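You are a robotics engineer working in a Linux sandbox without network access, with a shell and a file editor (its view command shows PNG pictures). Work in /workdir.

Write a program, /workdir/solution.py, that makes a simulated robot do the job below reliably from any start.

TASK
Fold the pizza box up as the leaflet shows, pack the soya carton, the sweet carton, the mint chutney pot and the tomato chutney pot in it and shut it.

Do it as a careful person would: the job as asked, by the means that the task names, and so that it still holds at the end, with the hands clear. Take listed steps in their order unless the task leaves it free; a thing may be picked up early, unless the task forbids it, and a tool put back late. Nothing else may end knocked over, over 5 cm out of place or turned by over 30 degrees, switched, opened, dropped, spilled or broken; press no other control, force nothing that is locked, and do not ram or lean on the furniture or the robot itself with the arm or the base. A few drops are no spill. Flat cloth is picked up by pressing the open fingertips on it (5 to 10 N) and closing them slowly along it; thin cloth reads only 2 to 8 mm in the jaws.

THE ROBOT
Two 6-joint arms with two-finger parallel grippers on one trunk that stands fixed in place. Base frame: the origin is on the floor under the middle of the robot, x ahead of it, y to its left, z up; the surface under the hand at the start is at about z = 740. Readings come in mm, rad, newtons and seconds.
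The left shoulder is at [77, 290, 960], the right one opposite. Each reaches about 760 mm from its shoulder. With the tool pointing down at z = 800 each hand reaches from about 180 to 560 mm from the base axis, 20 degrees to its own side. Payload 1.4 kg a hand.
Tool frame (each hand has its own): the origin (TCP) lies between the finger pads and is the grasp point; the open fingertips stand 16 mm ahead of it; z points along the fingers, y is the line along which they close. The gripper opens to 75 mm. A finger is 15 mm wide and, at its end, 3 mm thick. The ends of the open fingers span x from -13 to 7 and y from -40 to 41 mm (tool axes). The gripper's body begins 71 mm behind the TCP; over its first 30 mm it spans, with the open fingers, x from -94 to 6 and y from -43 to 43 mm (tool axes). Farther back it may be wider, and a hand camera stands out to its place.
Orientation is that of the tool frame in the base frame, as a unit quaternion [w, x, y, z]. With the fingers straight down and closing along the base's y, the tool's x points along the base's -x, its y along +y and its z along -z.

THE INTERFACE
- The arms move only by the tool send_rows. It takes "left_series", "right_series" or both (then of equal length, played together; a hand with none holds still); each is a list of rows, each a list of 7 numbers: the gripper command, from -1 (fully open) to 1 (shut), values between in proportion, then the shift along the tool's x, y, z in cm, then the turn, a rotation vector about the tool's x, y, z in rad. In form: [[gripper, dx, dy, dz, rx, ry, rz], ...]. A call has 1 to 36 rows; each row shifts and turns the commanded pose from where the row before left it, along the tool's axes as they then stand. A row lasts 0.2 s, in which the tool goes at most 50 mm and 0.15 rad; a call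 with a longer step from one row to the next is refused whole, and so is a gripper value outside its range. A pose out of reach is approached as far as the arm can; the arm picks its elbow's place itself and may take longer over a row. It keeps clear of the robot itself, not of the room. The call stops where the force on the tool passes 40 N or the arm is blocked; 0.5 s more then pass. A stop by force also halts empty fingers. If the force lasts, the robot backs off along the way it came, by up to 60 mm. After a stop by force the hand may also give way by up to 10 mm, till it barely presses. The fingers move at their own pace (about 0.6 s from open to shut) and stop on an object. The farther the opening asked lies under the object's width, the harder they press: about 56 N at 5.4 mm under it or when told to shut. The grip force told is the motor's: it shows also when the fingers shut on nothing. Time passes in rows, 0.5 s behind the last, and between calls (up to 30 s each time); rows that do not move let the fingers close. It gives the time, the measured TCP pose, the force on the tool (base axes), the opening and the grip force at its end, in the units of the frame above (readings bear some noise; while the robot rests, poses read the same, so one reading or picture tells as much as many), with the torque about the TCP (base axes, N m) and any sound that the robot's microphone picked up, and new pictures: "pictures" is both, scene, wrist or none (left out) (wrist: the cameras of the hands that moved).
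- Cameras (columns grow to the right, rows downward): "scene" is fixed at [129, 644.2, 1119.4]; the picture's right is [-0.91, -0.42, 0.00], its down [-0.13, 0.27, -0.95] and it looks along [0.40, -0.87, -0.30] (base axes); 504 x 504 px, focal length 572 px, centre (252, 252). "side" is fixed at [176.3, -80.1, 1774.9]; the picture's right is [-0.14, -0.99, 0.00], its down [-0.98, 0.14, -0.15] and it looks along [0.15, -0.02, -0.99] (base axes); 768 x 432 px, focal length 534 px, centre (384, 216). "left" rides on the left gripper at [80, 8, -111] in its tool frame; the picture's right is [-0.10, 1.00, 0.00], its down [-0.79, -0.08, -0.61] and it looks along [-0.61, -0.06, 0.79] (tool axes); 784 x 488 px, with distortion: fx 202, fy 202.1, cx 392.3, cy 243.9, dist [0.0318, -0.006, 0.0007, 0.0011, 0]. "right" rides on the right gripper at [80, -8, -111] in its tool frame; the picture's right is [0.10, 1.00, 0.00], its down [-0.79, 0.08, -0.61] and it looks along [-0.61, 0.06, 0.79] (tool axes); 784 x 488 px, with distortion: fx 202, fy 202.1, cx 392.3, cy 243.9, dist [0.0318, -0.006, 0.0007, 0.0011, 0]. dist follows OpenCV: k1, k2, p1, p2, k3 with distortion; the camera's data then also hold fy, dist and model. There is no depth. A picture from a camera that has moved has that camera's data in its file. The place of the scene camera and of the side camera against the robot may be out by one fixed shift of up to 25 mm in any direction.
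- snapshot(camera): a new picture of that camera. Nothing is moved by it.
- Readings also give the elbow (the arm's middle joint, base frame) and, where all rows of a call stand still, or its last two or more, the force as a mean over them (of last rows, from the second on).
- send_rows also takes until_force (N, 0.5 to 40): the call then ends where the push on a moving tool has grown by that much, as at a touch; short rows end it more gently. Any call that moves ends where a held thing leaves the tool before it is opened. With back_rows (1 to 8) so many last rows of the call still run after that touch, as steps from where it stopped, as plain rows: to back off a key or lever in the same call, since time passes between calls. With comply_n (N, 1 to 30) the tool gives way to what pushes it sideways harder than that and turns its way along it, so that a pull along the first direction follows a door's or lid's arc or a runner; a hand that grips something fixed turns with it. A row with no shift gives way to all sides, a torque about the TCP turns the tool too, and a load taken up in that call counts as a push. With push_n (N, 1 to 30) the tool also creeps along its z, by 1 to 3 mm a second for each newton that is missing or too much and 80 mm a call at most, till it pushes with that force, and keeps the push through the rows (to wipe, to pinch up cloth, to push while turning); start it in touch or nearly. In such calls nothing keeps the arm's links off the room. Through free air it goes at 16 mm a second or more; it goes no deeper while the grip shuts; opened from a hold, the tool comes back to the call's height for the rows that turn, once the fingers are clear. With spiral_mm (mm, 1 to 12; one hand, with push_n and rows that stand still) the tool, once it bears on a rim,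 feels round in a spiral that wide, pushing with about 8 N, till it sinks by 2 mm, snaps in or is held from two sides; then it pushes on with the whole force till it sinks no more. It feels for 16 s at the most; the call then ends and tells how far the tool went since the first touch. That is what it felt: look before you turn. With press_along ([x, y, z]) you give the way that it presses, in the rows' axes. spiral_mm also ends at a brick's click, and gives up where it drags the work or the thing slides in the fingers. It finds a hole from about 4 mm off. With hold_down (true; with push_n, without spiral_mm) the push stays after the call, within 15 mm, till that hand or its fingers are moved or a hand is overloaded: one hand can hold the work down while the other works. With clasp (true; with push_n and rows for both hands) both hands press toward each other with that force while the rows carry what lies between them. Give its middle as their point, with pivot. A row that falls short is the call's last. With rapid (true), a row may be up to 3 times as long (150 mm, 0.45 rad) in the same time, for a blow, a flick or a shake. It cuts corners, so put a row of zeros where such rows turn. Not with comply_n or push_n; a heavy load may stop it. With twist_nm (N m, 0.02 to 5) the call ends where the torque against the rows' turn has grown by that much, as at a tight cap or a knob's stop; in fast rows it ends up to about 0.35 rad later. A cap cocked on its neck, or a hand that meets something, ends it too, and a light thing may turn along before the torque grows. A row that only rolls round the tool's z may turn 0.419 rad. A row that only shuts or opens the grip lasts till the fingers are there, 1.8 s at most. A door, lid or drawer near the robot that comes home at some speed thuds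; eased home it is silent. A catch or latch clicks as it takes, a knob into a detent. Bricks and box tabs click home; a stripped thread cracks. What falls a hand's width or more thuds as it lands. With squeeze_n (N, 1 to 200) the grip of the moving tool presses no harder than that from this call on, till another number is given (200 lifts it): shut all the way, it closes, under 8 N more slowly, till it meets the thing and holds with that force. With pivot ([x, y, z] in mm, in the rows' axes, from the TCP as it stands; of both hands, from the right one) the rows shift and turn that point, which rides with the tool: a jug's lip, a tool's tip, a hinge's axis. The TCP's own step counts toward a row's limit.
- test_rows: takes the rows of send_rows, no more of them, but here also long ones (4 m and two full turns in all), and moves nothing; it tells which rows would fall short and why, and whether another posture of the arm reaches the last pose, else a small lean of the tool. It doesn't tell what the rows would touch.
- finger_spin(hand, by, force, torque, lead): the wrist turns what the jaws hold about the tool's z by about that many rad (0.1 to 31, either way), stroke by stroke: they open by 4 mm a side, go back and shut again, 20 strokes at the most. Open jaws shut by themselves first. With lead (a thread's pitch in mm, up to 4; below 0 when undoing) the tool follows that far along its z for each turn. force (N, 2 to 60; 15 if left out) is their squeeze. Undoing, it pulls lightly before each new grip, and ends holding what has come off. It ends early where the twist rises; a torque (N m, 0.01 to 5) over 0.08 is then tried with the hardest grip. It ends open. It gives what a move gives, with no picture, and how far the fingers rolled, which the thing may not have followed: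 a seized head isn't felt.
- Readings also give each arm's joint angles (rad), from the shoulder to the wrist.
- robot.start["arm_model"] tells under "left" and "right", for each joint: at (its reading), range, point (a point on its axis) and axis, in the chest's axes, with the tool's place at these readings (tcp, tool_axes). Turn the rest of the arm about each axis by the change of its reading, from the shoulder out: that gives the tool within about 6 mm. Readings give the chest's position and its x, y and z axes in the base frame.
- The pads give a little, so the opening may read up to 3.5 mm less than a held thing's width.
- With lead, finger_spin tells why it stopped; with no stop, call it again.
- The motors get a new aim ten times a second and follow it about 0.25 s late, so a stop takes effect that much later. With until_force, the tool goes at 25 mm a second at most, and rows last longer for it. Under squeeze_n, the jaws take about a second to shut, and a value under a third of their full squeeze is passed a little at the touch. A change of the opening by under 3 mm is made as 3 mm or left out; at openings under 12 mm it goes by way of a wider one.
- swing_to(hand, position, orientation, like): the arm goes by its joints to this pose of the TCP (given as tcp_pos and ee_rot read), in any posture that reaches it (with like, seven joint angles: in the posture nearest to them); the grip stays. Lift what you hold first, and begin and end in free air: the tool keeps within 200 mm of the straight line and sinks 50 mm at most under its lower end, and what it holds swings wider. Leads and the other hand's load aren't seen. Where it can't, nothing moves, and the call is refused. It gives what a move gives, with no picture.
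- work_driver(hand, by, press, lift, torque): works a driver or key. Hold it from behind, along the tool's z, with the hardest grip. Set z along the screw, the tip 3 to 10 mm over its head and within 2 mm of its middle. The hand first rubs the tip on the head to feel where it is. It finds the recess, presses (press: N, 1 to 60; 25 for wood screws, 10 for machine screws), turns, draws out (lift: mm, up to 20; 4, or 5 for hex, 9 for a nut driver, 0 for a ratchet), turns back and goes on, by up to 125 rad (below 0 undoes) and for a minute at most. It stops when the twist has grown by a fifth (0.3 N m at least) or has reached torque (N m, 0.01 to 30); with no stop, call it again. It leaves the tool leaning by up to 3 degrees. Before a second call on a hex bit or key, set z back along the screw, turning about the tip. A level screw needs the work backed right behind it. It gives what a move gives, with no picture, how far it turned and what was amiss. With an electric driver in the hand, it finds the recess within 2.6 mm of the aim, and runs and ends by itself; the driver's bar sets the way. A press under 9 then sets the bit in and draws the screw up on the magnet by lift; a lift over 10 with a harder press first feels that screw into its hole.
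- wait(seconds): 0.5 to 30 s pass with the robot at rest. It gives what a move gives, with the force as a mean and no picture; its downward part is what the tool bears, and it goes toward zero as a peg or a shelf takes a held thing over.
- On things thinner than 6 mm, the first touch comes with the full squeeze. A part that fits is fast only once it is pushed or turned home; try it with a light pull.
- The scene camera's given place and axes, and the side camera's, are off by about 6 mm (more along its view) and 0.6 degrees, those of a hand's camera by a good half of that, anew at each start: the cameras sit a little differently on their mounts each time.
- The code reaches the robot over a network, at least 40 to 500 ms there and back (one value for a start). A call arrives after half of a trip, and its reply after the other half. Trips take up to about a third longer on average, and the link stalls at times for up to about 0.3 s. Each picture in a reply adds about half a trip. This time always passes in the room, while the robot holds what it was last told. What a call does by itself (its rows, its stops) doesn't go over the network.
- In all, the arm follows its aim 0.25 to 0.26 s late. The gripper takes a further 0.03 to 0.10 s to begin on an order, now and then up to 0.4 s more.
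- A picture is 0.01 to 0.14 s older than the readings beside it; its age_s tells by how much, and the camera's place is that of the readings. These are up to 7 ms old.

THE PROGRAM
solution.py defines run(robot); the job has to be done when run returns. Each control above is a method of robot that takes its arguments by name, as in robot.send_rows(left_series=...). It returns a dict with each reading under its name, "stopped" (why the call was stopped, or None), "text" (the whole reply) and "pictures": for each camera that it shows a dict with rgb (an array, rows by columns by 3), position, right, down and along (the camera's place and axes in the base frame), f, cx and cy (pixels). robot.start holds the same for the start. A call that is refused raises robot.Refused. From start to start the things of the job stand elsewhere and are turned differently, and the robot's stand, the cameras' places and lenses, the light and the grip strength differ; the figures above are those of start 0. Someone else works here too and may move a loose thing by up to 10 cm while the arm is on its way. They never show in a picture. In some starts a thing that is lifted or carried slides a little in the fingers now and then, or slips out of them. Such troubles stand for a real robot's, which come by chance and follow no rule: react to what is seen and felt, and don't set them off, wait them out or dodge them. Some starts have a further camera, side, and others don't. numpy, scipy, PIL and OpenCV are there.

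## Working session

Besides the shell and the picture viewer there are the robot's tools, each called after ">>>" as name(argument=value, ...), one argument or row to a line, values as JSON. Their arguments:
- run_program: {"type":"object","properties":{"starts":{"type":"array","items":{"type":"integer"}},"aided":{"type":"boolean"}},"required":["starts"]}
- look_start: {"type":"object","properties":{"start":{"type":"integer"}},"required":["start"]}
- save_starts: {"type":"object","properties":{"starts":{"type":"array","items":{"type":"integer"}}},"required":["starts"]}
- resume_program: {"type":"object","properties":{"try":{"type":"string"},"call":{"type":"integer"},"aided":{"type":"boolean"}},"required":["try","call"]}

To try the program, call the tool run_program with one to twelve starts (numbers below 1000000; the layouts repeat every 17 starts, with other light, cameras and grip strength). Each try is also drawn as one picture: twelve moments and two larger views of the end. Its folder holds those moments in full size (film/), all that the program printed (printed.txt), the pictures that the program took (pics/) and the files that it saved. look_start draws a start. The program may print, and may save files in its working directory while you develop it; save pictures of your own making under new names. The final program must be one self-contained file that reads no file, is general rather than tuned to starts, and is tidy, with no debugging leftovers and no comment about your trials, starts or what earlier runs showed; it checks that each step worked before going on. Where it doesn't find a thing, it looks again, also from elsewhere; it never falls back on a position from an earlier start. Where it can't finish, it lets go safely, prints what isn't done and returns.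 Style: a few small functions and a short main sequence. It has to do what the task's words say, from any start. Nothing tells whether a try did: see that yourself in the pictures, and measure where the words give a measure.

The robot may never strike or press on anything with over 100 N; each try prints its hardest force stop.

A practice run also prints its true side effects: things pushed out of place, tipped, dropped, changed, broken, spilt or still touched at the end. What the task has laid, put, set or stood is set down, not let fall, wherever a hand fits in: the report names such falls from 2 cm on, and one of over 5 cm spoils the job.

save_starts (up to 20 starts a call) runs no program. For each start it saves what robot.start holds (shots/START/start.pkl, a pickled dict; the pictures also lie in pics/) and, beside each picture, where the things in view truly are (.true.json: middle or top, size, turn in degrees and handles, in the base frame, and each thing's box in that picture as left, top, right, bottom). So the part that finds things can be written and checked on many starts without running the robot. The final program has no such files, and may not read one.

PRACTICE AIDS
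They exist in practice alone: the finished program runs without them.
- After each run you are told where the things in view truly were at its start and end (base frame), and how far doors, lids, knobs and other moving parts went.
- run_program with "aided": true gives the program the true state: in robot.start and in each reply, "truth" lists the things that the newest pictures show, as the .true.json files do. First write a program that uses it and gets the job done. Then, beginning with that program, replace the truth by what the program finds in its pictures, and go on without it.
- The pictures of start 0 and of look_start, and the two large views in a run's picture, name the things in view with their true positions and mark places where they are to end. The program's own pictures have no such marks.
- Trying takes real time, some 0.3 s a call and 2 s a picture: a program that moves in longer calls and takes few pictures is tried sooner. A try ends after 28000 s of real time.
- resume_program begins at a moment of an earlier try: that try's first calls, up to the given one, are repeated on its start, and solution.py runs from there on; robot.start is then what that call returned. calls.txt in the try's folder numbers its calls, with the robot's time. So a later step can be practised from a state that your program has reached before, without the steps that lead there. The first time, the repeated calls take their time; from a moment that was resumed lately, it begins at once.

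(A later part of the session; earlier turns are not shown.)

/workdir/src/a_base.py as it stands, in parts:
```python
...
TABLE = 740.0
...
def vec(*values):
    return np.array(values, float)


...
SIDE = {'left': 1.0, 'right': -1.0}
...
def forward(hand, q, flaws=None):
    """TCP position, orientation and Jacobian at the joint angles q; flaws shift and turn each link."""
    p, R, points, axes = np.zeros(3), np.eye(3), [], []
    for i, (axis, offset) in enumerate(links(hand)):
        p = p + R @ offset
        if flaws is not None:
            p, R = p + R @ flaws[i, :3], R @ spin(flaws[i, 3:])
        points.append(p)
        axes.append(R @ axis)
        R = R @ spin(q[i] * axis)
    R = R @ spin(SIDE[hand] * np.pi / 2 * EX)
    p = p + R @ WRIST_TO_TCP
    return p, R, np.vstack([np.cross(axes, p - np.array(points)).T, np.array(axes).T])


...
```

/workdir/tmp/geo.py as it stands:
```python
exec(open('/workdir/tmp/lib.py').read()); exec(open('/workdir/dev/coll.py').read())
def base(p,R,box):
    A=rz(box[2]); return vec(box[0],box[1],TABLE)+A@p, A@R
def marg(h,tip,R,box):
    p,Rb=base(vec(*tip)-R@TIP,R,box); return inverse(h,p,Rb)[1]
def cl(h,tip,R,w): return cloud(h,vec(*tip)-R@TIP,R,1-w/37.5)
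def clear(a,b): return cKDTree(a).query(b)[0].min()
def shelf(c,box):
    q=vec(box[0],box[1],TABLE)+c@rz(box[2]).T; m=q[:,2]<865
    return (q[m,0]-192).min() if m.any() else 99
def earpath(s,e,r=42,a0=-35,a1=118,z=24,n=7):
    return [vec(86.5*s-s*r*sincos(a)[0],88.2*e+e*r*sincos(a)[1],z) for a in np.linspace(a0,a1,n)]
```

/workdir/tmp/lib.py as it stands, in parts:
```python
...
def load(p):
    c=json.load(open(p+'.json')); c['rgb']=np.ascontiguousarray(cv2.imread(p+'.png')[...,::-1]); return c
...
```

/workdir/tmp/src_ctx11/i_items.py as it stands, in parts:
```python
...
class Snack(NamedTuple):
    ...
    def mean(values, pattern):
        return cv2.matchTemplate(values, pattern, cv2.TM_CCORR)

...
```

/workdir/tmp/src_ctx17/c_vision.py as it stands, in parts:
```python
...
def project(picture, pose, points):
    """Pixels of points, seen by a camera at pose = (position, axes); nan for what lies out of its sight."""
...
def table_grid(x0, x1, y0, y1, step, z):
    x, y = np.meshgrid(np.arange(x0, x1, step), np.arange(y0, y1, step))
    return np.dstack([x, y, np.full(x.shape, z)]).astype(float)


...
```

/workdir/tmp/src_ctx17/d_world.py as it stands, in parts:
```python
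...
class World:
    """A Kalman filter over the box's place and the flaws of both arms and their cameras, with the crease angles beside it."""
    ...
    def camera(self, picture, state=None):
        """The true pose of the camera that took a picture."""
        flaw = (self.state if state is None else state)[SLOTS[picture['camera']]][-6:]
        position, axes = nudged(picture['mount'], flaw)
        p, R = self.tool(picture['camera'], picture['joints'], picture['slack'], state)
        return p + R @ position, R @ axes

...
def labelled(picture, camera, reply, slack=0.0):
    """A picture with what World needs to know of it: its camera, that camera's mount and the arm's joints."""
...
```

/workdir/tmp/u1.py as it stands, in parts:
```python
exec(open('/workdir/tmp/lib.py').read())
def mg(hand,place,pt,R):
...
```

```bash
cd /workdir && for r in 100_start14 101_start14 102_start8 103_start14 104_start8 105_start8 106_start8 107_start8 108_start8 109_start8 110_start8; do echo "=== $r"; awk '/^def experiment/{f=1} f' runs/$r/solution.py | cut -c1-200 | head -32; grep -v '^\s*$' runs/$r/printed.txt | tail -6 | cut -c1-150; done 2>&1 | head -330
```

```text
=== 100_start14
def experiment(j):
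    W=j.world; arm=j.right; found=find_towel(j.right, beside_blank(j.world))
    RL=down(-60, 42, -60); pin(j.left, -30, 20, RL, press=28)
    g=(found-W.origin)@W.axes+vec(-10,15,-6); way=rz(heading(g-vec(-30,20,0)))@EX
    R=max([down(a,l,b) for a in(45,60,75) for l in(35,42,48) for b in(-30,0,30)],key=lambda R:min(0.1,arm.margin(j.aim(g+100*EZ,R),j.aim(g,R)))+min(0.1,arm.margin(j.aim(g+110*way,R))))
    D('g',g,way)
    come_down(arm,g,R,OPEN,90); D('grip',arm.work_jaws(0,200)); F=0; far=0
    try:
      for i in range(24):
        a=j.aim(g+(far+12)*way+6*EZ,R,force=F*way)
        if arm.margin(a)<0.01 or far>190 or F>33: D('quit',arm.margin(a)); break
        j.left.move(j.aim((-30,20,2.5),RL,force=-28*EZ-0.4*F*way)); arm.follow(a,step=8,rest=8*(F>14))
        before,far=far,(arm.point()-g)@way
        if F>10: SPY.snapshot(camera='right')
        D('pull',F,far,vec(*j.reply['right_force']),arm.width,SPY.T['towel']['centre'])
        F=F+4 if far<before+6 else F
    finally:
      SPY.snapshot(camera='left'); SPY.snapshot(camera='right'); D('fin')
68 pull 8 93.4 [-5.4  1.1  2. ] 2.9 [585.0, -416.0, 754.0] 
70 pull 8 111.5 [-11.9   5.    2.3] 2.9 [593.0, -427.0, 751.0] 
  ## stopped 72 row 3 (left hand): the force on the tool passed its limit at 40 N (the readings
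75 fin  back=0 box(386,-112,0,189,0)
EXC Stopped('stopped in row 3 (left hand): the force on the tool passed its limit at 40 N (the readings are from after the stop); the commanded pose i
75 end t=187 
=== 101_start14
def experiment(j):
    W=j.world; arm=j.right; found=find_towel(j.right, beside_blank(j.world))
    RL=down(-60, 42, -60); pin(j.left, -30, 20, RL, press=20)
    g=(found-W.origin)@W.axes+vec(0,10,-6)
    R=down(60,45,-30); R=max([down(a,l,b) for a in(45,60,75) for l in(35,42,48) for b in(-30,0,30)],key=lambda R:min(0.1,arm.margin(j.aim(g+90*EZ,R),j.aim(g,R)))+min(0.1,arm.margin(j.aim(g+vec(-50,90,
    D('g',g,arm.margin(j.aim(g+vec(-50,90,0),R),j.aim(g+vec(-20,230,0),R)))
    come_down(arm,g,R,OPEN,90); D('grip',arm.work_jaws(0,200)); F=2
    try:
      for goal in g+vec((-25,45,8),(-50,90,8),(-40,135,8),(-30,180,8),(-20,230,8)):
        way=rz(heading(goal-vec(-110,250,0)))@EX; F=max(F-8,0)
        while F<26:
          j.left.move(j.aim((-30,20,2.5),RL,force=-20*EZ-0.3*F*way)); arm.follow(j.aim(goal,R,force=F*way),step=8,rest=8*(F>10),pictures='wrist')
          D('pull',F,arm.point()-goal,vec(*j.reply['right_force']),arm.width,SPY.T['towel']['centre'])
          if (arm.point()-goal)@way>-15: break
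          F+=4
        else: break
    finally:
      SPY.snapshot(camera='left'); SPY.snapshot(camera='right'); D('fin')
72 pull 4 [  4.1 -37.5 -15.8] [-7.4  9.4  6. ] 1.8 [564.0, -436.0, 751.0] 
74 pull 8 [  7.7 -26.6 -15.9] [-7.4 11.4  5.3] 1.8 [564.0, -444.0, 751.0]  box(374,-94,0,184,0)
  ## stopped 76 row 3 (left hand): the force on the tool passed its limit at 40 N (the readings
79 fin  back=1 box(391,-126,0,189,0)
EXC Stopped('stopped in row 3 (left hand): the force on the tool passed its limit at 40 N (the readings are from after the stop); the commanded pose i
79 end t=191 
=== 102_start8
def experiment(j):
    W=j.world; arm=j.right; found=find_towel(j.right, beside_blank(j.world))
    RL=down(-60, 42, -60); pin(j.left, -30, 20, RL, press=20)
    g=(found-W.origin)@W.axes+vec(0,10,-6)
    R=down(60,45,-30); R=max([down(a,l,b) for a in(45,60,75) for l in(35,42,48) for b in(-30,0,30)],key=lambda R:min(0.1,arm.margin(j.aim(g+90*EZ,R),j.aim(g,R)))+min(0.1,arm.margin(j.aim(g+vec(-50,90,
    D('g',g,arm.margin(j.aim(g+vec(-50,90,0),R),j.aim(g+vec(-20,230,0),R)))
    come_down(arm,g,R,OPEN,90); D('grip',arm.work_jaws(0,200)); F=2
    try:
      for goal in g+vec((-25,45,8),(-50,90,8),(-40,135,8),(-30,180,8),(-20,230,8)):
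        way=rz(heading(goal-vec(-110,250,0)))@EX; F=max(F-8,0)
        while F<26:
          j.left.move(j.aim((-30,20,2.5),RL,force=-20*EZ-0.3*F*way)); arm.follow(j.aim(goal,R,force=F*way),step=8,rest=8*(F>10),pictures='wrist')
          D('pull',F,arm.point()-goal,vec(*j.reply['right_force']),arm.width,SPY.T['towel']['centre'])
          if (arm.point()-goal)@way>-15: break
          F+=4
        else: break
    finally:
      SPY.snapshot(camera='left'); SPY.snapshot(camera='right'); D('fin')
91 pull 8 [ 18.5  -5.3 -17.7] [-4.5  7.6  2.6] 2.3 [574.0, -469.0, 751.0]  box(367,-95,0,193,0)
93 pull 0 [  7.8 -45.7 -17.7] [-8.5  8.2  8.1] 2.3 [575.0, -470.0, 751.0] 
  ## stopped 95 row 2 (left hand): the force on the tool passed its limit at 40 N (the readings
98 fin  back=1 box(378,-115,0,198,0)
EXC Stopped('stopped in row 2 (left hand): the force on the tool passed its limit at 40 N (the readings are from after the stop); the commanded pose i
98 end t=228 
=== 103_start14
def experiment(j):
    W=j.world; arm=j.right; found=find_towel(j.right, beside_blank(j.world))
    RL=down(-60, 42, -60); pin(j.left, -30, 20, RL, press=24)
    g=(found-W.origin)@W.axes+vec(0,10,-6)
    R=down(60,45,-30); R=max([down(a,l,b) for a in(45,60,75) for l in(35,42,48) for b in(-30,0,30)],key=lambda R:min(0.1,arm.margin(j.aim(g+90*EZ,R),j.aim(g,R)))+min(0.1,arm.margin(j.aim(g+vec(-50,90,
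    D('g',g,arm.margin(j.aim(g+vec(-50,90,0),R),j.aim(g+vec(-20,230,0),R)))
    come_down(arm,g,R,OPEN,90); D('grip',arm.work_jaws(0,200)); F=2
    try:
      for goal in g+vec((-30,45,24),(-60,90,24),(-70,135,24),(-70,180,24),(-60,230,24)):
        way=rz(heading(goal-vec(-110,250,0)))@EX; F=max(F-4,2)
        while F<31:
          arm.follow(j.aim(goal,R,force=F*way),step=8,rest=8*(F>10),pictures='wrist')
          D('pull',F,(arm.point()-goal).round(),vec(*j.reply['right_force']).round(),vec(*j.reply['left_force']).round(),arm.width,SPY.T['towel']['centre'])
          if (arm.point()-goal)@way>-15: break
          F+=4
        else: break
    finally:
      SPY.snapshot(camera='left'); SPY.snapshot(camera='right'); D('fin')
60 pull 10 [ 15.  -5. -24.] [-11.   7.   0.] [ 3. -2. 22.] 1.4 [590.0, -432.0, 752.0]  box(375,-95,0,185,0)
61 pull 6 [ 19. -30. -32.] [-16.  12.   4.] [ 2. -2. 21.] 1.4 [591.0, -446.0, 751.0] 
  ## stopped 62 row 2 (left hand): the force on the tool passed its limit at 40 N (the readings
65 fin  box(387,-114,0,190,0)
EXC Stopped('stopped in row 2 (left hand): the force on the tool passed its limit at 40 N (the readings are from after the stop); the commanded pose i
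65 end t=177 
=== 104_start8
def experiment(j):
    W=j.world; arm=j.right; found=find_towel(j.right, beside_blank(j.world))
    RL=down(-60, 42, -60); P=vec(-30,20,2.5); pin(j.left, -30, 20, RL, press=22)
    g=(found-W.origin)@W.axes+vec(0,10,-6)
    R=max([down(a,l,b) for a in(45,60,75) for l in(35,42,48) for b in(-30,0,30)],key=lambda R:min(0.1,arm.margin(j.aim(g+90*EZ,R),j.aim(g,R)))+min(0.1,arm.margin(j.aim(g+vec(-50,90,0),R),j.aim(g+vec(-
    come_down(arm,g,R,OPEN,90); D('grip',arm.work_jaws(0,200)); F=2; way=rz(115)@EX; far=40
    try:
      for i in range(26):
          a=j.aim(g+(far+15)*way+(24+F)*EZ,R,force=F*way)
          if arm.margin(a)<0.02 or F>26 or far>230: D('quit'); break
          if F>4: j.left.move(j.aim(vec(*j.left.point()[:2],2.5),RL,force=-24*EZ-min(F-2,10)*way))
          arm.follow(a,step=8,rest=10*(F>6),pictures='wrist')
          before,far=far,(arm.point()-g)@way
          D('pull',F,round(far),vec(*j.reply['right_force']).round(),vec(*j.reply['left_force']).round(),j.left.point().round())
          F=F+2 if far<before+3 else F-2*(far>before+15)*(F>2)
    finally:
      SPY.snapshot(camera='left'); SPY.snapshot(camera='right'); D('fin')
96 pull 10 86 [-9.  8. -1.] [ 3. -2. 19.] [-28.  28.   8.]  back=2 box(367,-95,0,193,0)
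98 pull 10 88 [-9.  7.  1.] [ 2. -2. 20.] [-28.  28.   8.] 
  ## stopped 100 row 2 (left hand): the force on the tool passed its limit at 40 N (the readings
103 fin  box(380,-117,0,198,0)
EXC Stopped('stopped in row 2 (left hand): the force on the tool passed its limit at 40 N (the readings are from after the stop); the commanded pose i
103 end t=233 
=== 105_start8
def experiment(j):
    W=j.world; arm=j.right; j.__dict__.setdefault('table_edge',262)
    place_box(j.right, vec(365,-110,184)); j.right.park()
    found=find_towel(j.right, beside_blank(j.world))
    RL=down(-90,45,-90); come_down(j.left,(-91,-40,16),RL,62); hold=j.aim((-87,-40,16),RL); j.left.move(hold._replace(jaws=30)); D('side',j.left.work_jaws(0,200))
    g=(found-W.origin)@W.axes+vec(0,10,-6); R=down(60,45,-30)
    come_down(arm,g,R,OPEN,90); D('grip',g,arm.work_jaws(0,200)); F=2; way=rz(100)@EX; far=40
    try:
      for i in range(22):
          a=j.aim(g+(far+12)*way+24*EZ,R,force=F*way)
          if arm.margin(a)<0.02 or F>27 or far>230: D('quit'); break
          if F>4: j.left.follow(hold._replace(force=-F*W.axes@way-4*EZ))
          arm.follow(a,step=8,rest=10*(F>10),pictures='wrist' if F>10 else 'none')
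          before,far=far,(arm.point()-g)@way
          D('pull',F,round(far),round(arm.point()[2]),vec(*j.reply['right_force']).round(),vec(*j.reply['left_force']).round(),j.left.point().round(),arm.width)
          F=F+3 if far<before+8 else F-3*(far>before+15)*(F>2)
    finally:
      SPY.snapshot(camera='left'); SPY.snapshot(camera='right'); D('fin')
259 pull 17 175 16 [-4. 29. -3.] [ 3. -5. 10.] [-84. -68.  16.] 0.0  side-=85 box(367,-86,1,189,0)
261 pull 20 180 17 [-6. 33. -4.] [ 3. -7. 13.] [-84. -70.  16.] 0.0  box(367,-84,1,189,0)
  ## stopped 263 row 3 (right hand): the force on the tool passed its limit at 40 N (the reading
266 fin  front=1 box(365,-78,1,190,0)
EXC Stopped('stopped in row 3 (right hand): the force on the tool passed its limit at 40 N (the readings are from after the stop); the commanded pose 
266 end t=554 
=== 106_start8
def experiment(j):
    W=j.world; arm=j.right; j.__dict__.setdefault('table_edge',262)
    place_box(j.right, vec(375,-70,184)); j.right.park()
    found=find_towel(j.right, beside_blank(j.world))
    RL=down(-90,45,-90); come_down(j.left,(-91,-40,16),RL,62); hold=j.aim((-87,-40,16),RL); j.left.move(hold._replace(jaws=30)); D('side',j.left.work_jaws(0,200))
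    g=(found-W.origin)@W.axes+vec(10,10,-16); R=down(-40,42,-40)
    come_down(arm,g,R,OPEN,90); D('grip',g,arm.work_jaws(0,200)); F=2; way=rz(105)@EX; far=40
    try:
      for i in range(22):
          a=j.aim(g+(far+12)*way+24*EZ,R,force=F*way)
          if arm.margin(a)<0.02 or F>27 or far>190 or arm.width<.5: D('quit'); break
          if F>4: j.left.follow(hold._replace(force=-0.75*F*W.axes@way-4*EZ))
          arm.follow(a,step=8,rest=10*(F>10),pictures='wrist' if F>10 else 'none')
          before,far=far,(arm.point()-g)@way
          D('pull',F,round(far),round(arm.point()[2]),vec(*j.reply['right_force']).round(),vec(*j.reply['left_force']).round(),j.left.point().round(),arm.width)
          F=F+3 if far<before+8 else F-3*(far>before+15)*(F>2)
    finally:
      SPY.snapshot(camera='left'); SPY.snapshot(camera='right'); D('fin')
253 pull 14 77 13 [-7. 14.  1.] [  6. -12.   2.] [-93. -39.  20.] 5.8  flap=-2 box(391,-77,1,192,0)
255 pull 17 82 12 [-10.  17.   1.] [  6. -14.  -0.] [-94. -38.  21.] 6.1 
  ## stopped 257 row 4 (right hand): the held thing left the tool; the commanded pose is now the
262 fin  front=1 side-=86 box(376,-44,1,190,0)
EXC Stopped('the right hand fell short') ['experiment:1902', 'follow:721', 'move:689']
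262 end t=556 
=== 107_start8
def experiment(j):
    W=j.world; arm=j.right; j.__dict__.setdefault('table_edge',262)
    place_box(j.right, vec(375,-70,184)); j.right.park()
    found=find_towel(j.right, beside_blank(j.world))
    RL=down(-90,45,-90); come_down(j.left,(-91,-40,16),RL,62); hold=j.aim((-87,-40,16),RL); j.left.move(hold._replace(jaws=30)); D('side',j.left.work_jaws(0,200))
    j.left.follow(hold._replace(force=-15*EZ))
    g=(found-W.origin)@W.axes+vec(10,10,-16); R=down(-20,42,-20); N=vec(-70,350,0) if g[1]>330 else vec(-115,g[1],0)
    come_down(arm,g,R,OPEN,90); D('grip',g,arm.work_jaws(0,200)); far=70; cp('g')
    try:
      for h in [105,70,35,0,-35,0,50,100,140,175,210,245,280,245,200,150,100,50,10,-20,30,90,150,200,250]:
        way=rz(h)@EX
        for i in range(6):
          p=N+(far+25)*way+35*EZ; a=j.aim(p,R,force=2*way)
          if arm.margin(a)<0.02 or p[1]>510: break
          arm.follow(a,step=20)
          before,far=far,(arm.point()-N)@way
          if far<before+10: break
        D(h,round(far),arm.point().round(),vec(*j.reply['right_force']).round(),arm.width)
        if far>260 or arm.width<.5: break
    finally:
      SPY.snapshot(camera='left'); SPY.snapshot(camera='right'); D('fin')
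257 245 134 [-126.  228.   31.] [-2. -5.  2.] 4.9  side-=92 lid=10 box(372,-67,6,186,4)
258 200 143 [-202.  295.   21.] [-9.  0.  1.] 4.9  side-=93 flap=11 w-=-1 box(378,-71,8,189,5)
259 150 128 [-198.  383.   10.] [-10.  10.   4.] 5.2  side-=88 flap=5 w-=-0 box(385,-75,1,193,0)
263 fin  front=2 side-=92 box(370,-86,3,183,2)
EXC Stopped('the right hand fell short') ['experiment:1904', 'follow:721', 'move:689']
263 end t=554 
=== 108_start8
def experiment(j):
    W=j.world; arm=j.right; j.__dict__.setdefault('table_edge',262)
    place_box(j.right, vec(345,45,180)); j.right.park()
    found=find_towel(j.right, beside_blank(j.world)); g=(found-W.origin)@W.axes; cp('g')
    flap=g[1]>310; N,P=(vec(-68,350,0),(-5,342)) if flap else (vec(-124,305,0),(-110,235))
    g=g+vec(-15,10,-14); R=down(-20,28,-20)
    come_down(arm,g,R,OPEN,90); D('grip',g,arm.work_jaws(0,200)); R=down(60,25,60); way=vec(-.25,.3,.92)
    arm.follow(j.aim(N+vec(-60,70,60),R),step=15)
    RL=down(-80,47,-70); pin(j.left,*P,RL,0,24); far=60; F=0
    try:
      for i in range(16):
          a=j.aim(N+(far+25)*way,R,force=F*way)
          if arm.margin(a)<0.02 or F>22 or far>290 or arm.width<.5: D('quit'); break
          arm.follow(a,step=10,pictures='wrist' if F>4 else 'none')
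          before,far=far,(arm.point()-N)@way
          D('pull',F,round(far),vec(*j.reply['right_force']).round(),vec(*j.reply['left_force']).round(),j.left.point().round(),arm.width)
          F=F+3 if far<before+12 else F
    finally:
      SPY.snapshot(camera='left'); SPY.snapshot(camera='right'); D('fin')
423 pull 9 176 [ -4.   3. -10.] [-2.  1. 22.] [  2. 354.  16.] 4.1  be+=87 w+=6 be-=87 box(375,-41,9,184,6)
424 pull 9 218 [-1.  2. -4.] [-2. -1. 23.] [ 17. 359.  12.] 4.1  be+=94 back=-1 w+=30 flap=11 box(374,-43,44,189,30)
425 pull 9 251 [-7.  4. -8.] [-4. -1. 22.] [ 17. 359.  12.] 4.1  be+=90 w+=50 flap=9 box(356,-46,67,188,50)
425 quit 
427 fin 
427 end t=894 
=== 109_start8
def experiment(j):
    W=j.world; arm=j.right; j.__dict__.setdefault('table_edge',262)
    place_box(j.right, vec(345,45,180)); j.right.park()
    found=find_towel(j.right, beside_blank(j.world)); g=(found-W.origin)@W.axes; cp('g')
    flap=g[1]>310; N,P=(vec(-68,350,0),(-28,334)) if flap else (vec(-124,305,0),(-110,235))
    g=g+vec(-5,15,-14); R=down(90,25,90); way=vec(-.15,.25,.95)
    RL=down(-80,47,-70); pin(j.left,*P,RL,0,25); far=60; F=0
    come_down(arm,g,R,OPEN,90); D('grip',g,arm.work_jaws(0,200))
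    arm.follow(j.aim(N+vec(-50,50,70),R),step=15); far=100
    try:
      for i in range(16):
          a=j.aim(N+(far+25)*way,R,force=F*way)
          if arm.margin(a)<0.02 or F>22 or far>200 or arm.width<.5: D('quit'); break
          arm.follow(a,step=10,pictures='wrist' if F>4 else 'none')
          before,far=far,(arm.point()-N)@way
          D('pull',F,round(far),vec(*j.reply['right_force']).round(),vec(*j.reply['left_force']).round(),j.left.point().round(),arm.width)
          F=F+3 if far<before+12 else F
    finally:
      SPY.snapshot(camera='left'); SPY.snapshot(camera='right'); D('fin')
  ## hands 2 left [ 408.7 -245.6  877.9]
  ## hands 0 left [ 372.7 -283.1  870. ]
  ## hands 4 left [ 371.2 -284.8  846.4]
  ## 401 left hand out of reach, approached as far as the arm can : row 21 (row 21: the arm would meet the other arm; short by 20.0 mm and 0.035 rad)
EXC Stuck('the robot refused a move: it found no way there; nothing moved') ['experiment:1896', 'pin:858', 'come_down:850', 'travel:745', 'move:688', 
401 end t=855  near0
=== 110_start8
def experiment(j):
    W=j.world; arm=j.right; j.__dict__.setdefault('table_edge',262)
    place_box(j.right, vec(345,45,180)); j.right.park()
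    found=find_towel(j.right, beside_blank(j.world)); g=(found-W.origin)@W.axes; cp('g')
    flap=g[1]>310; N,P=(vec(-80,332,0),(-35,332)) if flap else (vec(-124,305,0),(-110,235))
    g=g+vec(-5,15,-14); R=down(90,25,90); way=vec(-.15,.25,.95)
    arm.park(); RL=down(-80,47,-70); pin(j.left,*P,RL,0,25); far=60; F=0
    come_down(arm,g,R,OPEN,90); D('grip',g,arm.work_jaws(0,200))
    arm.follow(j.aim(N+vec(-50,50,70),R),step=15); far=100
    try:
      for i in range(16):
          a=j.aim(N+(far+25)*way,R,force=F*way)
          if arm.margin(a)<0.02 or F>22 or far>200 or arm.width<.5: D('quit'); break
          arm.follow(a,step=10,pictures='wrist' if F>4 else 'none')
          before,far=far,(arm.point()-N)@way
          D('pull',F,round(far),vec(*j.reply['right_force']).round(),vec(*j.reply['left_force']).round(),j.left.point().round(),arm.width)
          F=F+3 if far<before+12 else F
    finally:
      SPY.snapshot(camera='left'); SPY.snapshot(camera='right'); D('fin')
423 pull 3 181 [-9.  4. -9.] [ 0.  0. 22.] [-35. 339.  12.] 2.3 
424 pull 6 187 [ -7.   4. -11.] [ 0.  1. 22.] [-35. 340.  14.] 2.3  lid=-32 flap=11 box(360,38,18,181,11)
425 pull 9 195 [ -4.   5. -12.] [ 0.  1. 21.] [-36. 343.  18.] 2.3  lid=-31 flap=1 box(365,37,19,180,11)
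425 quit 
427 fin 
427 end t=893 
```

```bash
cd /workdir && for r in 75 78 81 82 83 84 85 86 87 88 89 90 91 116 117; do ./brief $r | grep -E 'start(8|14|25|31|48):' | cut -c1-420; done; cat tmp/top.py tmp/lay.py; ls shots | tr '\n' ' '
```

```text
075_start8: 51=0| ## stopped 78 row 5 (right hand): the force on the tool passed its limit at 40 N (the rea|EXC Stuck('the box does not slide') ['experiment:1565', 'raise_sides:1375', 'bend:987', 'p|
078_start14: 32=0| ## stopped 163 row 4 (right hand): the force on the tool passed its limit at 40 N (the re|163 MISHAP the right hand stopped in row 4 (right hand): the force on the tool passed its |260=1|340=2|391 MISHAP the front wall does not rise |432 MISHAP the front wall does not rise |482 MISHAP the front wall does not rise |520 MISHAP the front wall does not rise |EXC Stuck('the front wall does not rise') ['
081_start14: 51=0|
081_start8: 94=0|
082_start25: 49=0|49=1|159=2|251 MISHAP a front ear does not stay turned in |285 MISHAP a front ear does not stay turned in |313=3|346=4|384=5|420 MISHAP the left hand fell short flap=2 w-=1 box(358,-87,1,179,0)| ## stopped 470 row 4 (right hand): the force on the tool passed its limit at 77 N (the re|470 MISHAP the right hand stopped in row 4 (right hand): the force on the tool passed its |EXC Stopped('the left hand
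082_start31: 32=0|34=1|140=2|238=3|278=4| ## 326 right hand out of reach, approached as far as the arm can : row 6 (row 6: the arm |327 MISHAP the right hand fell short |EXC Stopped('the right hand fell short') ['experiment:1715', 'persist:1611', 'lock_front:1|
083_start31: 36=0|89=1|219=2|301=3|337 MISHAP the front wall does not rise |372=4|438 MISHAP the tabs do not click home fe+=86 side+=82 front=52 top=51 inner=60 fe-=86 side|476 MISHAP the front wall does not roll over |519 MISHAP the front wall does not roll over |558 MISHAP the front wall does not roll over |EXC Stuck('the front wall does not roll over') ['experiment:1760', 'persist:1644', 'lock_f|
084_start14: 35=0|67=1| ## stopped 102 row 12 (right hand): the force on the tool passed its limit at 40 N (the r|103 MISHAP stopped in row 12 (right hand): the force on the tool passed its limit at 40 N |213 MISHAP the right hand fell short side+=54 box(408,-167,0,189,0)|248=2|336=3|369=4|411=5| ## stopped 424 row 12 (left hand): the force on the tool passed its limit at 307 N (the r| ## stopped 425 row 8 (left hand
084_start8: 51=0| ## stopped 60 row 13 (left hand): the force on the tool passed its limit at 40 N (the rea|61 MISHAP stopped in row 13 (left hand): the force on the tool passed its limit at 40 N (t|94=1|210=2|301=3|341=4|385=5| ## stopped 452 row 3 (right hand): the force on the tool passed its limit at 40 N (the re|453 MISHAP stopped in row 3 (right hand): the force on the tool passed its limit at 40 N (| ## stoppe
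085_start14: 
086_start8: EXC TypeError("unsupported operand type(s) for -: 'NoneType' and 'float'") ['experiment:18|
087_start14: 
088_start14: 
089_start8: EXC Stopped('the right hand fell short') ['experiment:1841', 'move_towel:1548', 'follow:72|
090_start8: EXC Stuck('the right hand cannot reach [ 532. -443. 852.]') ['experiment:1842', 'come_down|
091_start14: 
116_start48: 56=0|65 MISHAP the towel is caught on the blank |EXC Hopeless('the towel is caught on the blank') ['experiment:1956', 'persist:1840', 'retu|
117_start14: 
117_start8: 
exec(open('/workdir/tmp/lay.py').read().split("if __name__")[0])
ims=[]
for s in range(17):
    st=pickle.load(open(f'shots/{s}/start.pkl','rb')); W=World()
    g=table_grid(100,900,-750,550,4.,TABLE); acc=np.zeros(g.shape,np.float32); bw=np.zeros(g.shape[:2])
    for c,p in st['pictures'].items():
        pic=labelled(p,c,st); cam=W.camera(pic); col=colours_at(pic,project(pic,cam,g)); d=g-cam[0]; r=np.linalg.norm(d,axis=2)
        w=(col.sum(2)>0)*(-d[...,2]/r)*pic['f']**2/r**2*(0.02+(col.mean(2)>70)); m=w>bw; acc[m]=col[m]; bw[m]=w[m]
    im=np.ascontiguousarray(acc.transpose(1,0,2)[::-1,::-1,::-1].astype(np.uint8)); cv2.putText(im,str(s),(5,20),0,.7,(0,0,255),2); ims.append(im)
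ims+=[ims[0]*0]*3
cv2.imwrite('tmp/a.png',np.vstack([np.hstack(ims[i:i+4]) for i in range(0,20,4)]))
exec(open('/workdir/tmp/geo.py').read())
def truth(s):
    o={}
    for f in glob.glob(f'shots/{s}/pics/*.true.json'):
        T=json.load(open(f)); T=T if isinstance(T,list) else T['things']
        for t in T: o[t['name']]=t
    o.setdefault('snack board',dict(centre=[round(v) for v in (vec(*o['sweet carton']['centre'])+o['mint chutney pot']['centre'])/2],size=[130,300],yaw=o['soya carton']['yaw'],fake=1))
    return o
def rect(t):
    a,b=t['size'][0]/2,t['size'][1]/2; P=edge_samples(vec((a,b),(-a,b),(-a,-b),(a,-b)),3)[0]
    return (P@rz(t['yaw']).T)[:,:2]+t['centre'][:2]
ITEMS=['soya carton','sweet carton','mint chutney pot','tomato chutney pot']
if __name__=='__main__':
  for s in range(17):
    T=truth(s); B=rect(T['snack board']); I=np.vstack([rect(T[n]) for n in ITEMS if n in T]); b=T['pizza box']; s0=vec(*b['centre'][:2],b['yaw']%360)
    g=vec(385,-190,184); d=[cKDTree(B).query((EDGE_POINT@rz(p[2]).T)[:,:2]+p[:2])[0].min() for p in np.linspace(s0,g,12)]
    m=lambda P:P[(P[:,0]>250)&(P[:,0]<500),1].min()
    print(s,'' if 'fake' in T['snack board'] else 'B',s0,T['snack board']['centre'][:2],T['snack board']['yaw'],'board ymin %.0f items %.0f  gap start %.0f min %.0f end %.0f'%(m(B),m(I),d[0],min(d),d[-1]),[n for n in T if 'pizza' not in n and n not in ITEMS+['snack board']], [tuple(int(v) for v in T[n]['centre'][:2]) for n in (ITEMS[1],ITEMS[2])])
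0 1 10 11 12 13 14 15 16 17 18 19 2 20 21 22 23 24 25 26 27 28 29 3 30 31 32 33 34 35 36 4 5 6 7 8 9 
```

```bash
cd /workdir && cat src/b_box.py src/g_fold.py; cat tmp/lib.py dev/all.py
```

```text
# ---------------------------------------------------------------- the blank

HALF_CARD = 1.5


class Panel(NamedTuple):
    """A panel of the flat blank: its crease lies `at` mm along the direction `out`, which leads away from its parent."""
    parent: str
    out: np.ndarray
    at: float
    outline: np.ndarray


def blank_panels():
    """The panels by name, parents first; + and - tell the side of the box's x axis."""
    def whole(*half):
        return vec(*half, *[(-x, y) for x, y in reversed(half)])

    panels = {
        'floor': Panel('', EX, 0, whole((86.5, -91.5), (86.5, 91.5))),
        'front': Panel('floor', -EY, 91.5, whole((86.5, -141.6), (86.5, -91.5))),
        'top': Panel('front', -EY, 141.6, whole((84, -148.3), (84, -141.6))),
        'inner': Panel('top', -EY, 148.3, whole((30, -196), (32, -199), (63, -199), (65, -196), (80.5, -196), (84, -148.3))),
        'back': Panel('floor', EY, 91.5, whole((86.5, 91.5), (86.5, 141.2))),
        'lid': Panel('back', EY, 141.2, whole((82, 141.2), (82, 314.7))),
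        'flap': Panel('lid', EY, 314.7, whole((76.5, 314.7), (64.5, 356)))}
    ear = vec((89, 88.2), (134.8, 88.2), (134.8, 126), (124.5, 146.5), (89, 146.5))
    wing = vec((82, 147), (84, 147), (105, 160), (114, 172), (117, 178), (122.6, 191), (123.8, 196), (123.8, 291), (86, 306), (82, 306))
    for s, mark in ((1, '+'), (-1, '-')):
        panels['side' + mark] = Panel('floor', s * EX, 86.5, vec((86.5, -88.2), (136.5, -88.2), (136.5, 88.2), (86.5, 88.2)) * (s, 1))
        panels['front ear' + mark] = Panel('side' + mark, -EY, 88.2, ear * (s, -1))
        panels['back ear' + mark] = Panel('side' + mark, EY, 88.2, ear * (s, 1))
        panels['wing' + mark] = Panel('lid', s * EX, 82, wing * (s, 1))
    return panels


def blank_map():
    """The number of the panel at each square mm of the flat blank, counted from 1."""
    labels = np.zeros((800, 800), np.uint8)
    for number, panel in enumerate(PANELS.values(), 1):
        cv2.fillPoly(labels, [np.round(panel.outline + 400).astype(np.int32)], number)
    return labels


def edge_samples(outline, spacing=5.0):
    """Points along an outline and the outward normals there."""
    points, normals = [], []
    hand = np.sign(cv2.contourArea(outline.astype(np.float32), True))
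    for a, b in zip(outline, np.roll(outline, -1, 0)):
        length = np.linalg.norm(b - a)
        tx, ty = (b - a) / length
        for along in np.arange(3, length - 2.9, spacing):
            points.append((a[0] + along * tx, a[1] + along * ty, 0))
            normals.append((hand * ty, -hand * tx, 0))
    return vec(*points), vec(*normals)


PANELS = blank_panels()
CREASES = list(PANELS)[1:]
BLANK_MAP = blank_map()
EDGES = [edge_samples(panel.outline) for panel in PANELS.values()]
EDGE_POINT, EDGE_NORMAL = (np.vstack(part) for part in zip(*EDGES))
EDGE_PANEL = np.concatenate([[i] * len(points) for i, (points, _) in enumerate(EDGES)])


def panel_frames(angles):
    """For each panel the rotation and shift that take the flat blank into the box frame, at these crease angles."""
    frames = {'floor': (np.eye(3), HALF_CARD * EZ)}
    for name, angle in zip(CREASES, angles):
        parent, out, at, _ = PANELS[name]
        R, t = frames[parent]
        fold = spin(np.radians(angle) * vec(out[1], -out[0], 0))
        frames[name] = R @ fold, t + R @ (at * out - fold @ (at * out))
    return tuple(np.array(part) for part in zip(*frames.values()))


def folded(panel, point, angles):
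    """Where a point of the flat blank comes to lie with the named creases at these angles."""
    R, t = (part[list(PANELS).index(panel)] for part in panel_frames([angles.get(name, 0) for name in CREASES]))
    return R @ point + t


def hits_box(angles, eye, points):
    """Which of the rays from the eye through the points meet the box."""
    hit = np.zeros(len(points), bool)
    for number, (R, t) in enumerate(zip(*panel_frames(angles)), 1):
        start, rays = (eye - t) @ R, (points - eye) @ R
        far = -start[2] / (rays[:, 2] + 1e-9)
        x, y = np.clip(start[:2] + far[:, None] * rays[:, :2] + 400.5, 0, 799).astype(int).T
        hit |= (far > 0) & (BLANK_MAP[y, x] == number)
    return hit


def silhouette(angles, eye):
    """The edge samples that show against the background: index, offset to the card's face, place and outward direction."""
    R, t = (part[EDGE_PANEL] for part in panel_frames(angles))
    points, normals = np.einsum('nij,nj->ni', R, EDGE_POINT) + t, np.einsum('nij,nj->ni', R, EDGE_NORMAL)
    outward = np.cross(np.cross(R[:, :, 2], normals), points - eye)
    outward *= (np.sign(np.sum(outward * normals, 1)) / np.linalg.norm(outward, axis=1))[:, None]
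    face = HALF_CARD * np.sign(np.sum(outward * R[:, :, 2], 1))
    points = points + face[:, None] * R[:, :, 2]
    seen = np.flatnonzero(~hits_box(angles, eye, points + 2 * outward) & ~hits_box(angles, eye, points + 5 * outward))
    return seen, face[seen], points[seen], outward[seen]


def edge_places(angles, index, face):
    R, t = (part[EDGE_PANEL[index]] for part in panel_frames(angles))
    return np.einsum('nij,nj->ni', R, EDGE_POINT[index] + face[:, None] * EZ) + t




# ---------------------------------------------------------------- creasing

# For each level crease: x and y where one hand holds the card down, where along the crease the other lifts and where it folds,
# the angle that it folds to and the least angle that the panel may spring back to. The flap keeps enough spring to hold the lid shut.
BENDS = {'side-': (15, -42, 65, 30, 147, 74.5), 'side+': (-5, -42, 65, 30, 147, 74.5), 'wing-': (24, 176, 282, 244, 165, 87),
         'wing+': (-35, 156, 280, 225, 168, 89.5), 'flap': (25, 188, -24, -24, 146, 70)}


class Straddle:
    """A hand over a level crease, with its inner finger over the card and its outer finger at the panel's edge.

    Places are given by how far they lie outside the crease and above the table. A positive lean raises the outer finger;
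    the pitch leans the hand along the crease, away from the other hand.
    """

    def __init__(self, arm, crease, along, pitch):
        panel = PANELS[crease]
        self.arm, self.out, self.length = arm, panel.out, (panel.outline @ panel.out[:2]).max() - panel.at
        self.hinge = panel.at * panel.out + along * np.abs(np.cross(panel.out, EZ))
        self.pitch = pitch * abs(panel.out[0])
        self.sense = min((1, -1), key=lambda s: abs(arm.solve(*arm.job.aim(self.hinge, down(heading(self.out) + 90 * s))[:2])[0][5]))

    def aim(self, finger, out, up, lean, width, push=(0, 0), jaws=None):
        """The aim that has the tip of the outer (1) or inner (-1) finger at a place and pushes outward and upward with it."""
        across = rz(heading(self.out))
        R = across @ ry(-lean) @ across.T @ down(heading(self.out) + 90 * self.sense, self.pitch, 90)
        corner = TIP + vec(6 * np.sign(R[1, 0] * self.pitch), finger * self.sense * width / 2, 0)
        return self.arm.job.aim(self.hinge + out * self.out + up * EZ, R, jaws or width, push[0] * self.out + push[1] * EZ, corner)

    def station(self, angle, push=0.0, gap=0.0, climb=0.0):
        """The aim of the outer finger that holds the panel at an angle: by its edge, and from upright on by its face."""
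        (s, c), radius = sincos(angle), self.length - 12
        lean, width = np.interp(angle, (40, 160), (-6, 0)), np.interp(angle, (30, 90, 160), (60, 40, 30))
        if angle > 90:
            return self.aim(1, radius * c + 1.5 * s + gap, radius * s + 1.5 * (1 - c), lean, width, push * vec(-s, c) + climb * vec(c, s))
        rise = np.interp(angle, (12, 30, 90), (-0.2, 0.3, 0.1))
        return self.aim(1, self.length * c + gap, max(1.5, self.length * s - 12), lean, width, (-push, push * rise + climb))

    def contact(self):
        """The angle at which the outer finger holds the panel, and how much nearer the crease than meant its tip lies."""
        tip = self.arm.point(self.arm.at) - self.hinge
        out, up = tip @ self.out, tip[2]
        if out < 0:
            return heading((out, up - 3)) % 360, self.length - 12 - np.hypot(out, up - 3)
        angle = np.degrees(np.arccos(min(out / self.length, 0.95)))
        return angle, self.length * sincos(angle)[0] - 12 - up

    def descend(self, aim):
        high = aim._replace(p=vec(*aim.p[:2], TABLE + CLEAR + 20))
        self.arm.travel(high, height=0, squeeze_n=200)
        self.arm.settle(high, 4)
        self.arm.move(aim, step=15, free=True)
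        self.arm.settle(aim, 2)

    def lift_edge(self):
        """Stands on the inner finger, takes the flat panel's edge with the very tip of the outer one and leans over with it.

        Tells whether the edge went so far that it stays clear of the table.
        """
        def stand(lean, drag, jaws=self.length - 6):
            return self.aim(-1, foot, 2.5, lean, max(jaws, arm.width - 1), (-drag, -23), jaws)

        arm, foot = self.arm, self.length + 7 - OPEN
        self.descend(self.aim(-1, foot, 9, 1, OPEN))
        arm.move(self.aim(-1, foot, 0.5, 1, OPEN), stand(1, 2, OPEN), stand(-4.3, 2, OPEN), step=4)
        arm.follow(stand(-4.3, 5), squeeze_n=8, rest=3)
        arm.follow(stand(-2, 7), turn=0.01)
        for lean, turn in ((1, 0.015), (18, 0.06), (27, 0.07)):
            arm.follow(stand(lean, 7.5), turn=turn, squeeze_n=12)
            if arm.grip < 2:
                break
        D('edge', lean, arm.width, arm.grip)  #dev
        arm.follow(stand(min(lean, 8), 0, OPEN), self.aim(-1, foot, 12, 2, OPEN), squeeze_n=200)
        return lean > 20

    def fold_over(self, rest, peak):
        """Sweeps a raised panel upright, presses it on step by step to the peak angle and lets it spring back."""
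        arm, start, push = self.arm, max(12, rest - 15), 3.5
        self.descend(self.station(start, gap=9).shifted(3 * EZ))
        arm.move(self.station(start, gap=6), *(self.station(angle, 5 if rest < 40 else np.interp(angle - rest, (0, 30), (0, 3)))
                                               for angle in np.arange(start, max(rest + 25, 75), 10)), step=5)
        angle, low = self.contact()
        trace = [round(angle), round(low)]  #dev
        for _ in range(14):
            if angle > peak - 3 or push > 12:
                break
            arm.move(self.station(min(angle + 18, peak), push, climb=np.clip(0.12 * low, -1.5, 2.5)), step=6)
            before, (angle, low) = angle, self.contact()
            push += 1.5 * (angle < before + 7)
            trace += [round(angle), round(low)]  #dev
        D('peak', *[f'{a}/{b}' for a, b in zip(trace[::2], trace[1::2])], push)  #dev
        arm.move(*map(self.station, np.linspace(angle, min(angle, 75), 5)), self.aim(1, 20, CLEAR, 0, 48), step=12, free=True)


def bend(holder, folder, crease, place):
    """Lifts a flat panel's edge and folds the panel over, with the card held down, till it stays up."""
    world, (x, y, lift_at, fold_at, peak, least) = folder.world, BENDS[crease]
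    for _ in range(6):
        rest = world.angle(crease)
        if rest > least:
            return
        if off(world.state[:3], place) > 24:
            holder.park()
            place_box(folder, place)
        lifter, sweeper = Straddle(folder, crease, lift_at, 0), Straddle(folder, crease, fold_at, 28)
        folder.travel(sweeper.station(90).shifted(vec(0, -40, 70)), height=0)
        pin(holder, x, y, down(-80, 47, -70) if PANELS[crease].parent == 'lid' else rx(34) @ down(0, 10), 0, 20)
        world.expect(crease, 10, 5)
        if rest > 20 or any(lifter.lift_edge() for _ in range(2)):
            world.expect(crease, 58, 24)
            sweeper.fold_over(rest, peak)
            peak, least = min(peak + 4, 171), least - 1.5
        unpin(holder)
        look(folder, sweeper.aim(1, -10, 100, 0, OPEN))
    raise Stuck(f'the {crease} panel does not stay up')


import glob,json,pickle,time,sys,os
os.chdir('/workdir')
for f in sorted(glob.glob('/workdir/src/[a-z]_*.py')): exec(compile(open(f).read(),f,'exec'))
np.set_printoptions(precision=1,suppress=True,linewidth=170)
def load(p):
    c=json.load(open(p+'.json')); c['rgb']=np.ascontiguousarray(cv2.imread(p+'.png')[...,::-1]); return c
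def draw(W,pic,pose=None):
    im=np.ascontiguousarray(pic['rgb'][...,::-1]); pose=pose or W.camera_at_box(pic,W.state)
    for u in project(pic,pose,silhouette(W.angles,pose[0])[2]):
        if np.isfinite(u).all(): cv2.circle(im,tuple((u*8).round().astype(int)),5,(255,0,0),-1,cv2.LINE_AA,3)
    return im
def D(*a,**k): pass
def check_hands(*a): pass
class Mock:
    def __init__(s,r): s.start=r
def restore(run,name,suf=''):
    d=glob.glob(f'runs/{run:03d}_*{suf}')[0]; st=pickle.loads(pickle.load(open(d+'/cps.pkl','rb'))[name][1]); j=Job(Mock(st['reply'])); j.world.__dict__.update(st['world']); j.__dict__.update(st['extra'])
    for a in(j.left,j.right): a.__dict__.update(st['arms'][a.hand])
    j.snacks={k:st['snacks'][k.name] for k in SNACKS if k.name in st.get('snacks',{})}; j.T=st['T']
    return j
NEW=set()
def true_item(s): return ''
LAST=99
def experiment(j):
    for i,(what,step) in enumerate(STEPS):
        if i<getattr(j,'done',0) or i>LAST: continue
        persist(j,step); j.done=i+1; D('=== %d'%i,what,'t=%.0f'%j.reply['t']); cp('s%d'%i)
```

```bash
cd /workdir && cat > tmp/top9.py <<'E'
exec(open('/workdir/tmp/lib.py').read())
import sys
ims=[]
for s in map(int,sys.argv[1:]):
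    st=pickle.load(open(f'shots/{s}/start.pkl','rb')); W=World(); print(s,list(st['pictures']))
    x0,x1,y0,y1,k=-100,1000,-800,600,2.
    g=table_grid(x0,x1,y0,y1,k,TABLE); acc=np.zeros(g.shape,np.float32); bw=np.zeros(g.shape[:2])
    for c,p in st['pictures'].items():
        pic=labelled(p,c,st) if c in SIDE else dict(p,smooth=p['rgb'].astype(np.float32))
        cam=W.camera(pic) if c in SIDE else (vec(*p['position']),np.array([p['right'],p['down'],p['along']]).T)
        d=g-cam[0]; loc=d@cam[1]
        uv=project(pic,cam,g) if c in SIDE else np.where(loc[...,2:]>0,loc[...,:2]/loc[...,2:]*p['f']+(p['cx'],p['cy']),-9)
        col=cv2.remap(p['rgb'],np.nan_to_num(uv,nan=-9).astype(np.float32),None,1).astype(np.float32); r=np.linalg.norm(d,axis=2)
        w=(col.sum(2)>0)*(-d[...,2]/r)*pic['f']**2/r**2*(0.02+(col.mean(2)>60))*(0.1 if c=='scene' else 1); m=w>bw; acc[m]=col[m]; bw[m]=w[m]
    im=np.ascontiguousarray(acc.transpose(1,0,2)[::-1,::-1,::-1].astype(np.uint8))
    for x in range(x0,x1,100): cv2.line(im,(0,int((x1-x)/k)),(999,int((x1-x)/k)),(255,120,0),1); cv2.putText(im,str(x),(0,int((x1-x)/k)-2),0,.4,(0,255,255))
    for y in range(y0,y1,100): cv2.line(im,(int((y1-y)/k),0),(int((y1-y)/k),999),(255,120,0),1); cv2.putText(im,str(y),(int((y1-y)/k)+2,12),0,.4,(0,255,255))
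    ims.append(im)
cv2.imwrite('tmp/a.png',np.hstack(ims))
E
python3 tmp/top9.py 9 26
```

```text
9 ['scene', 'right', 'left', 'side']
26 ['scene', 'right', 'left', 'side']
```

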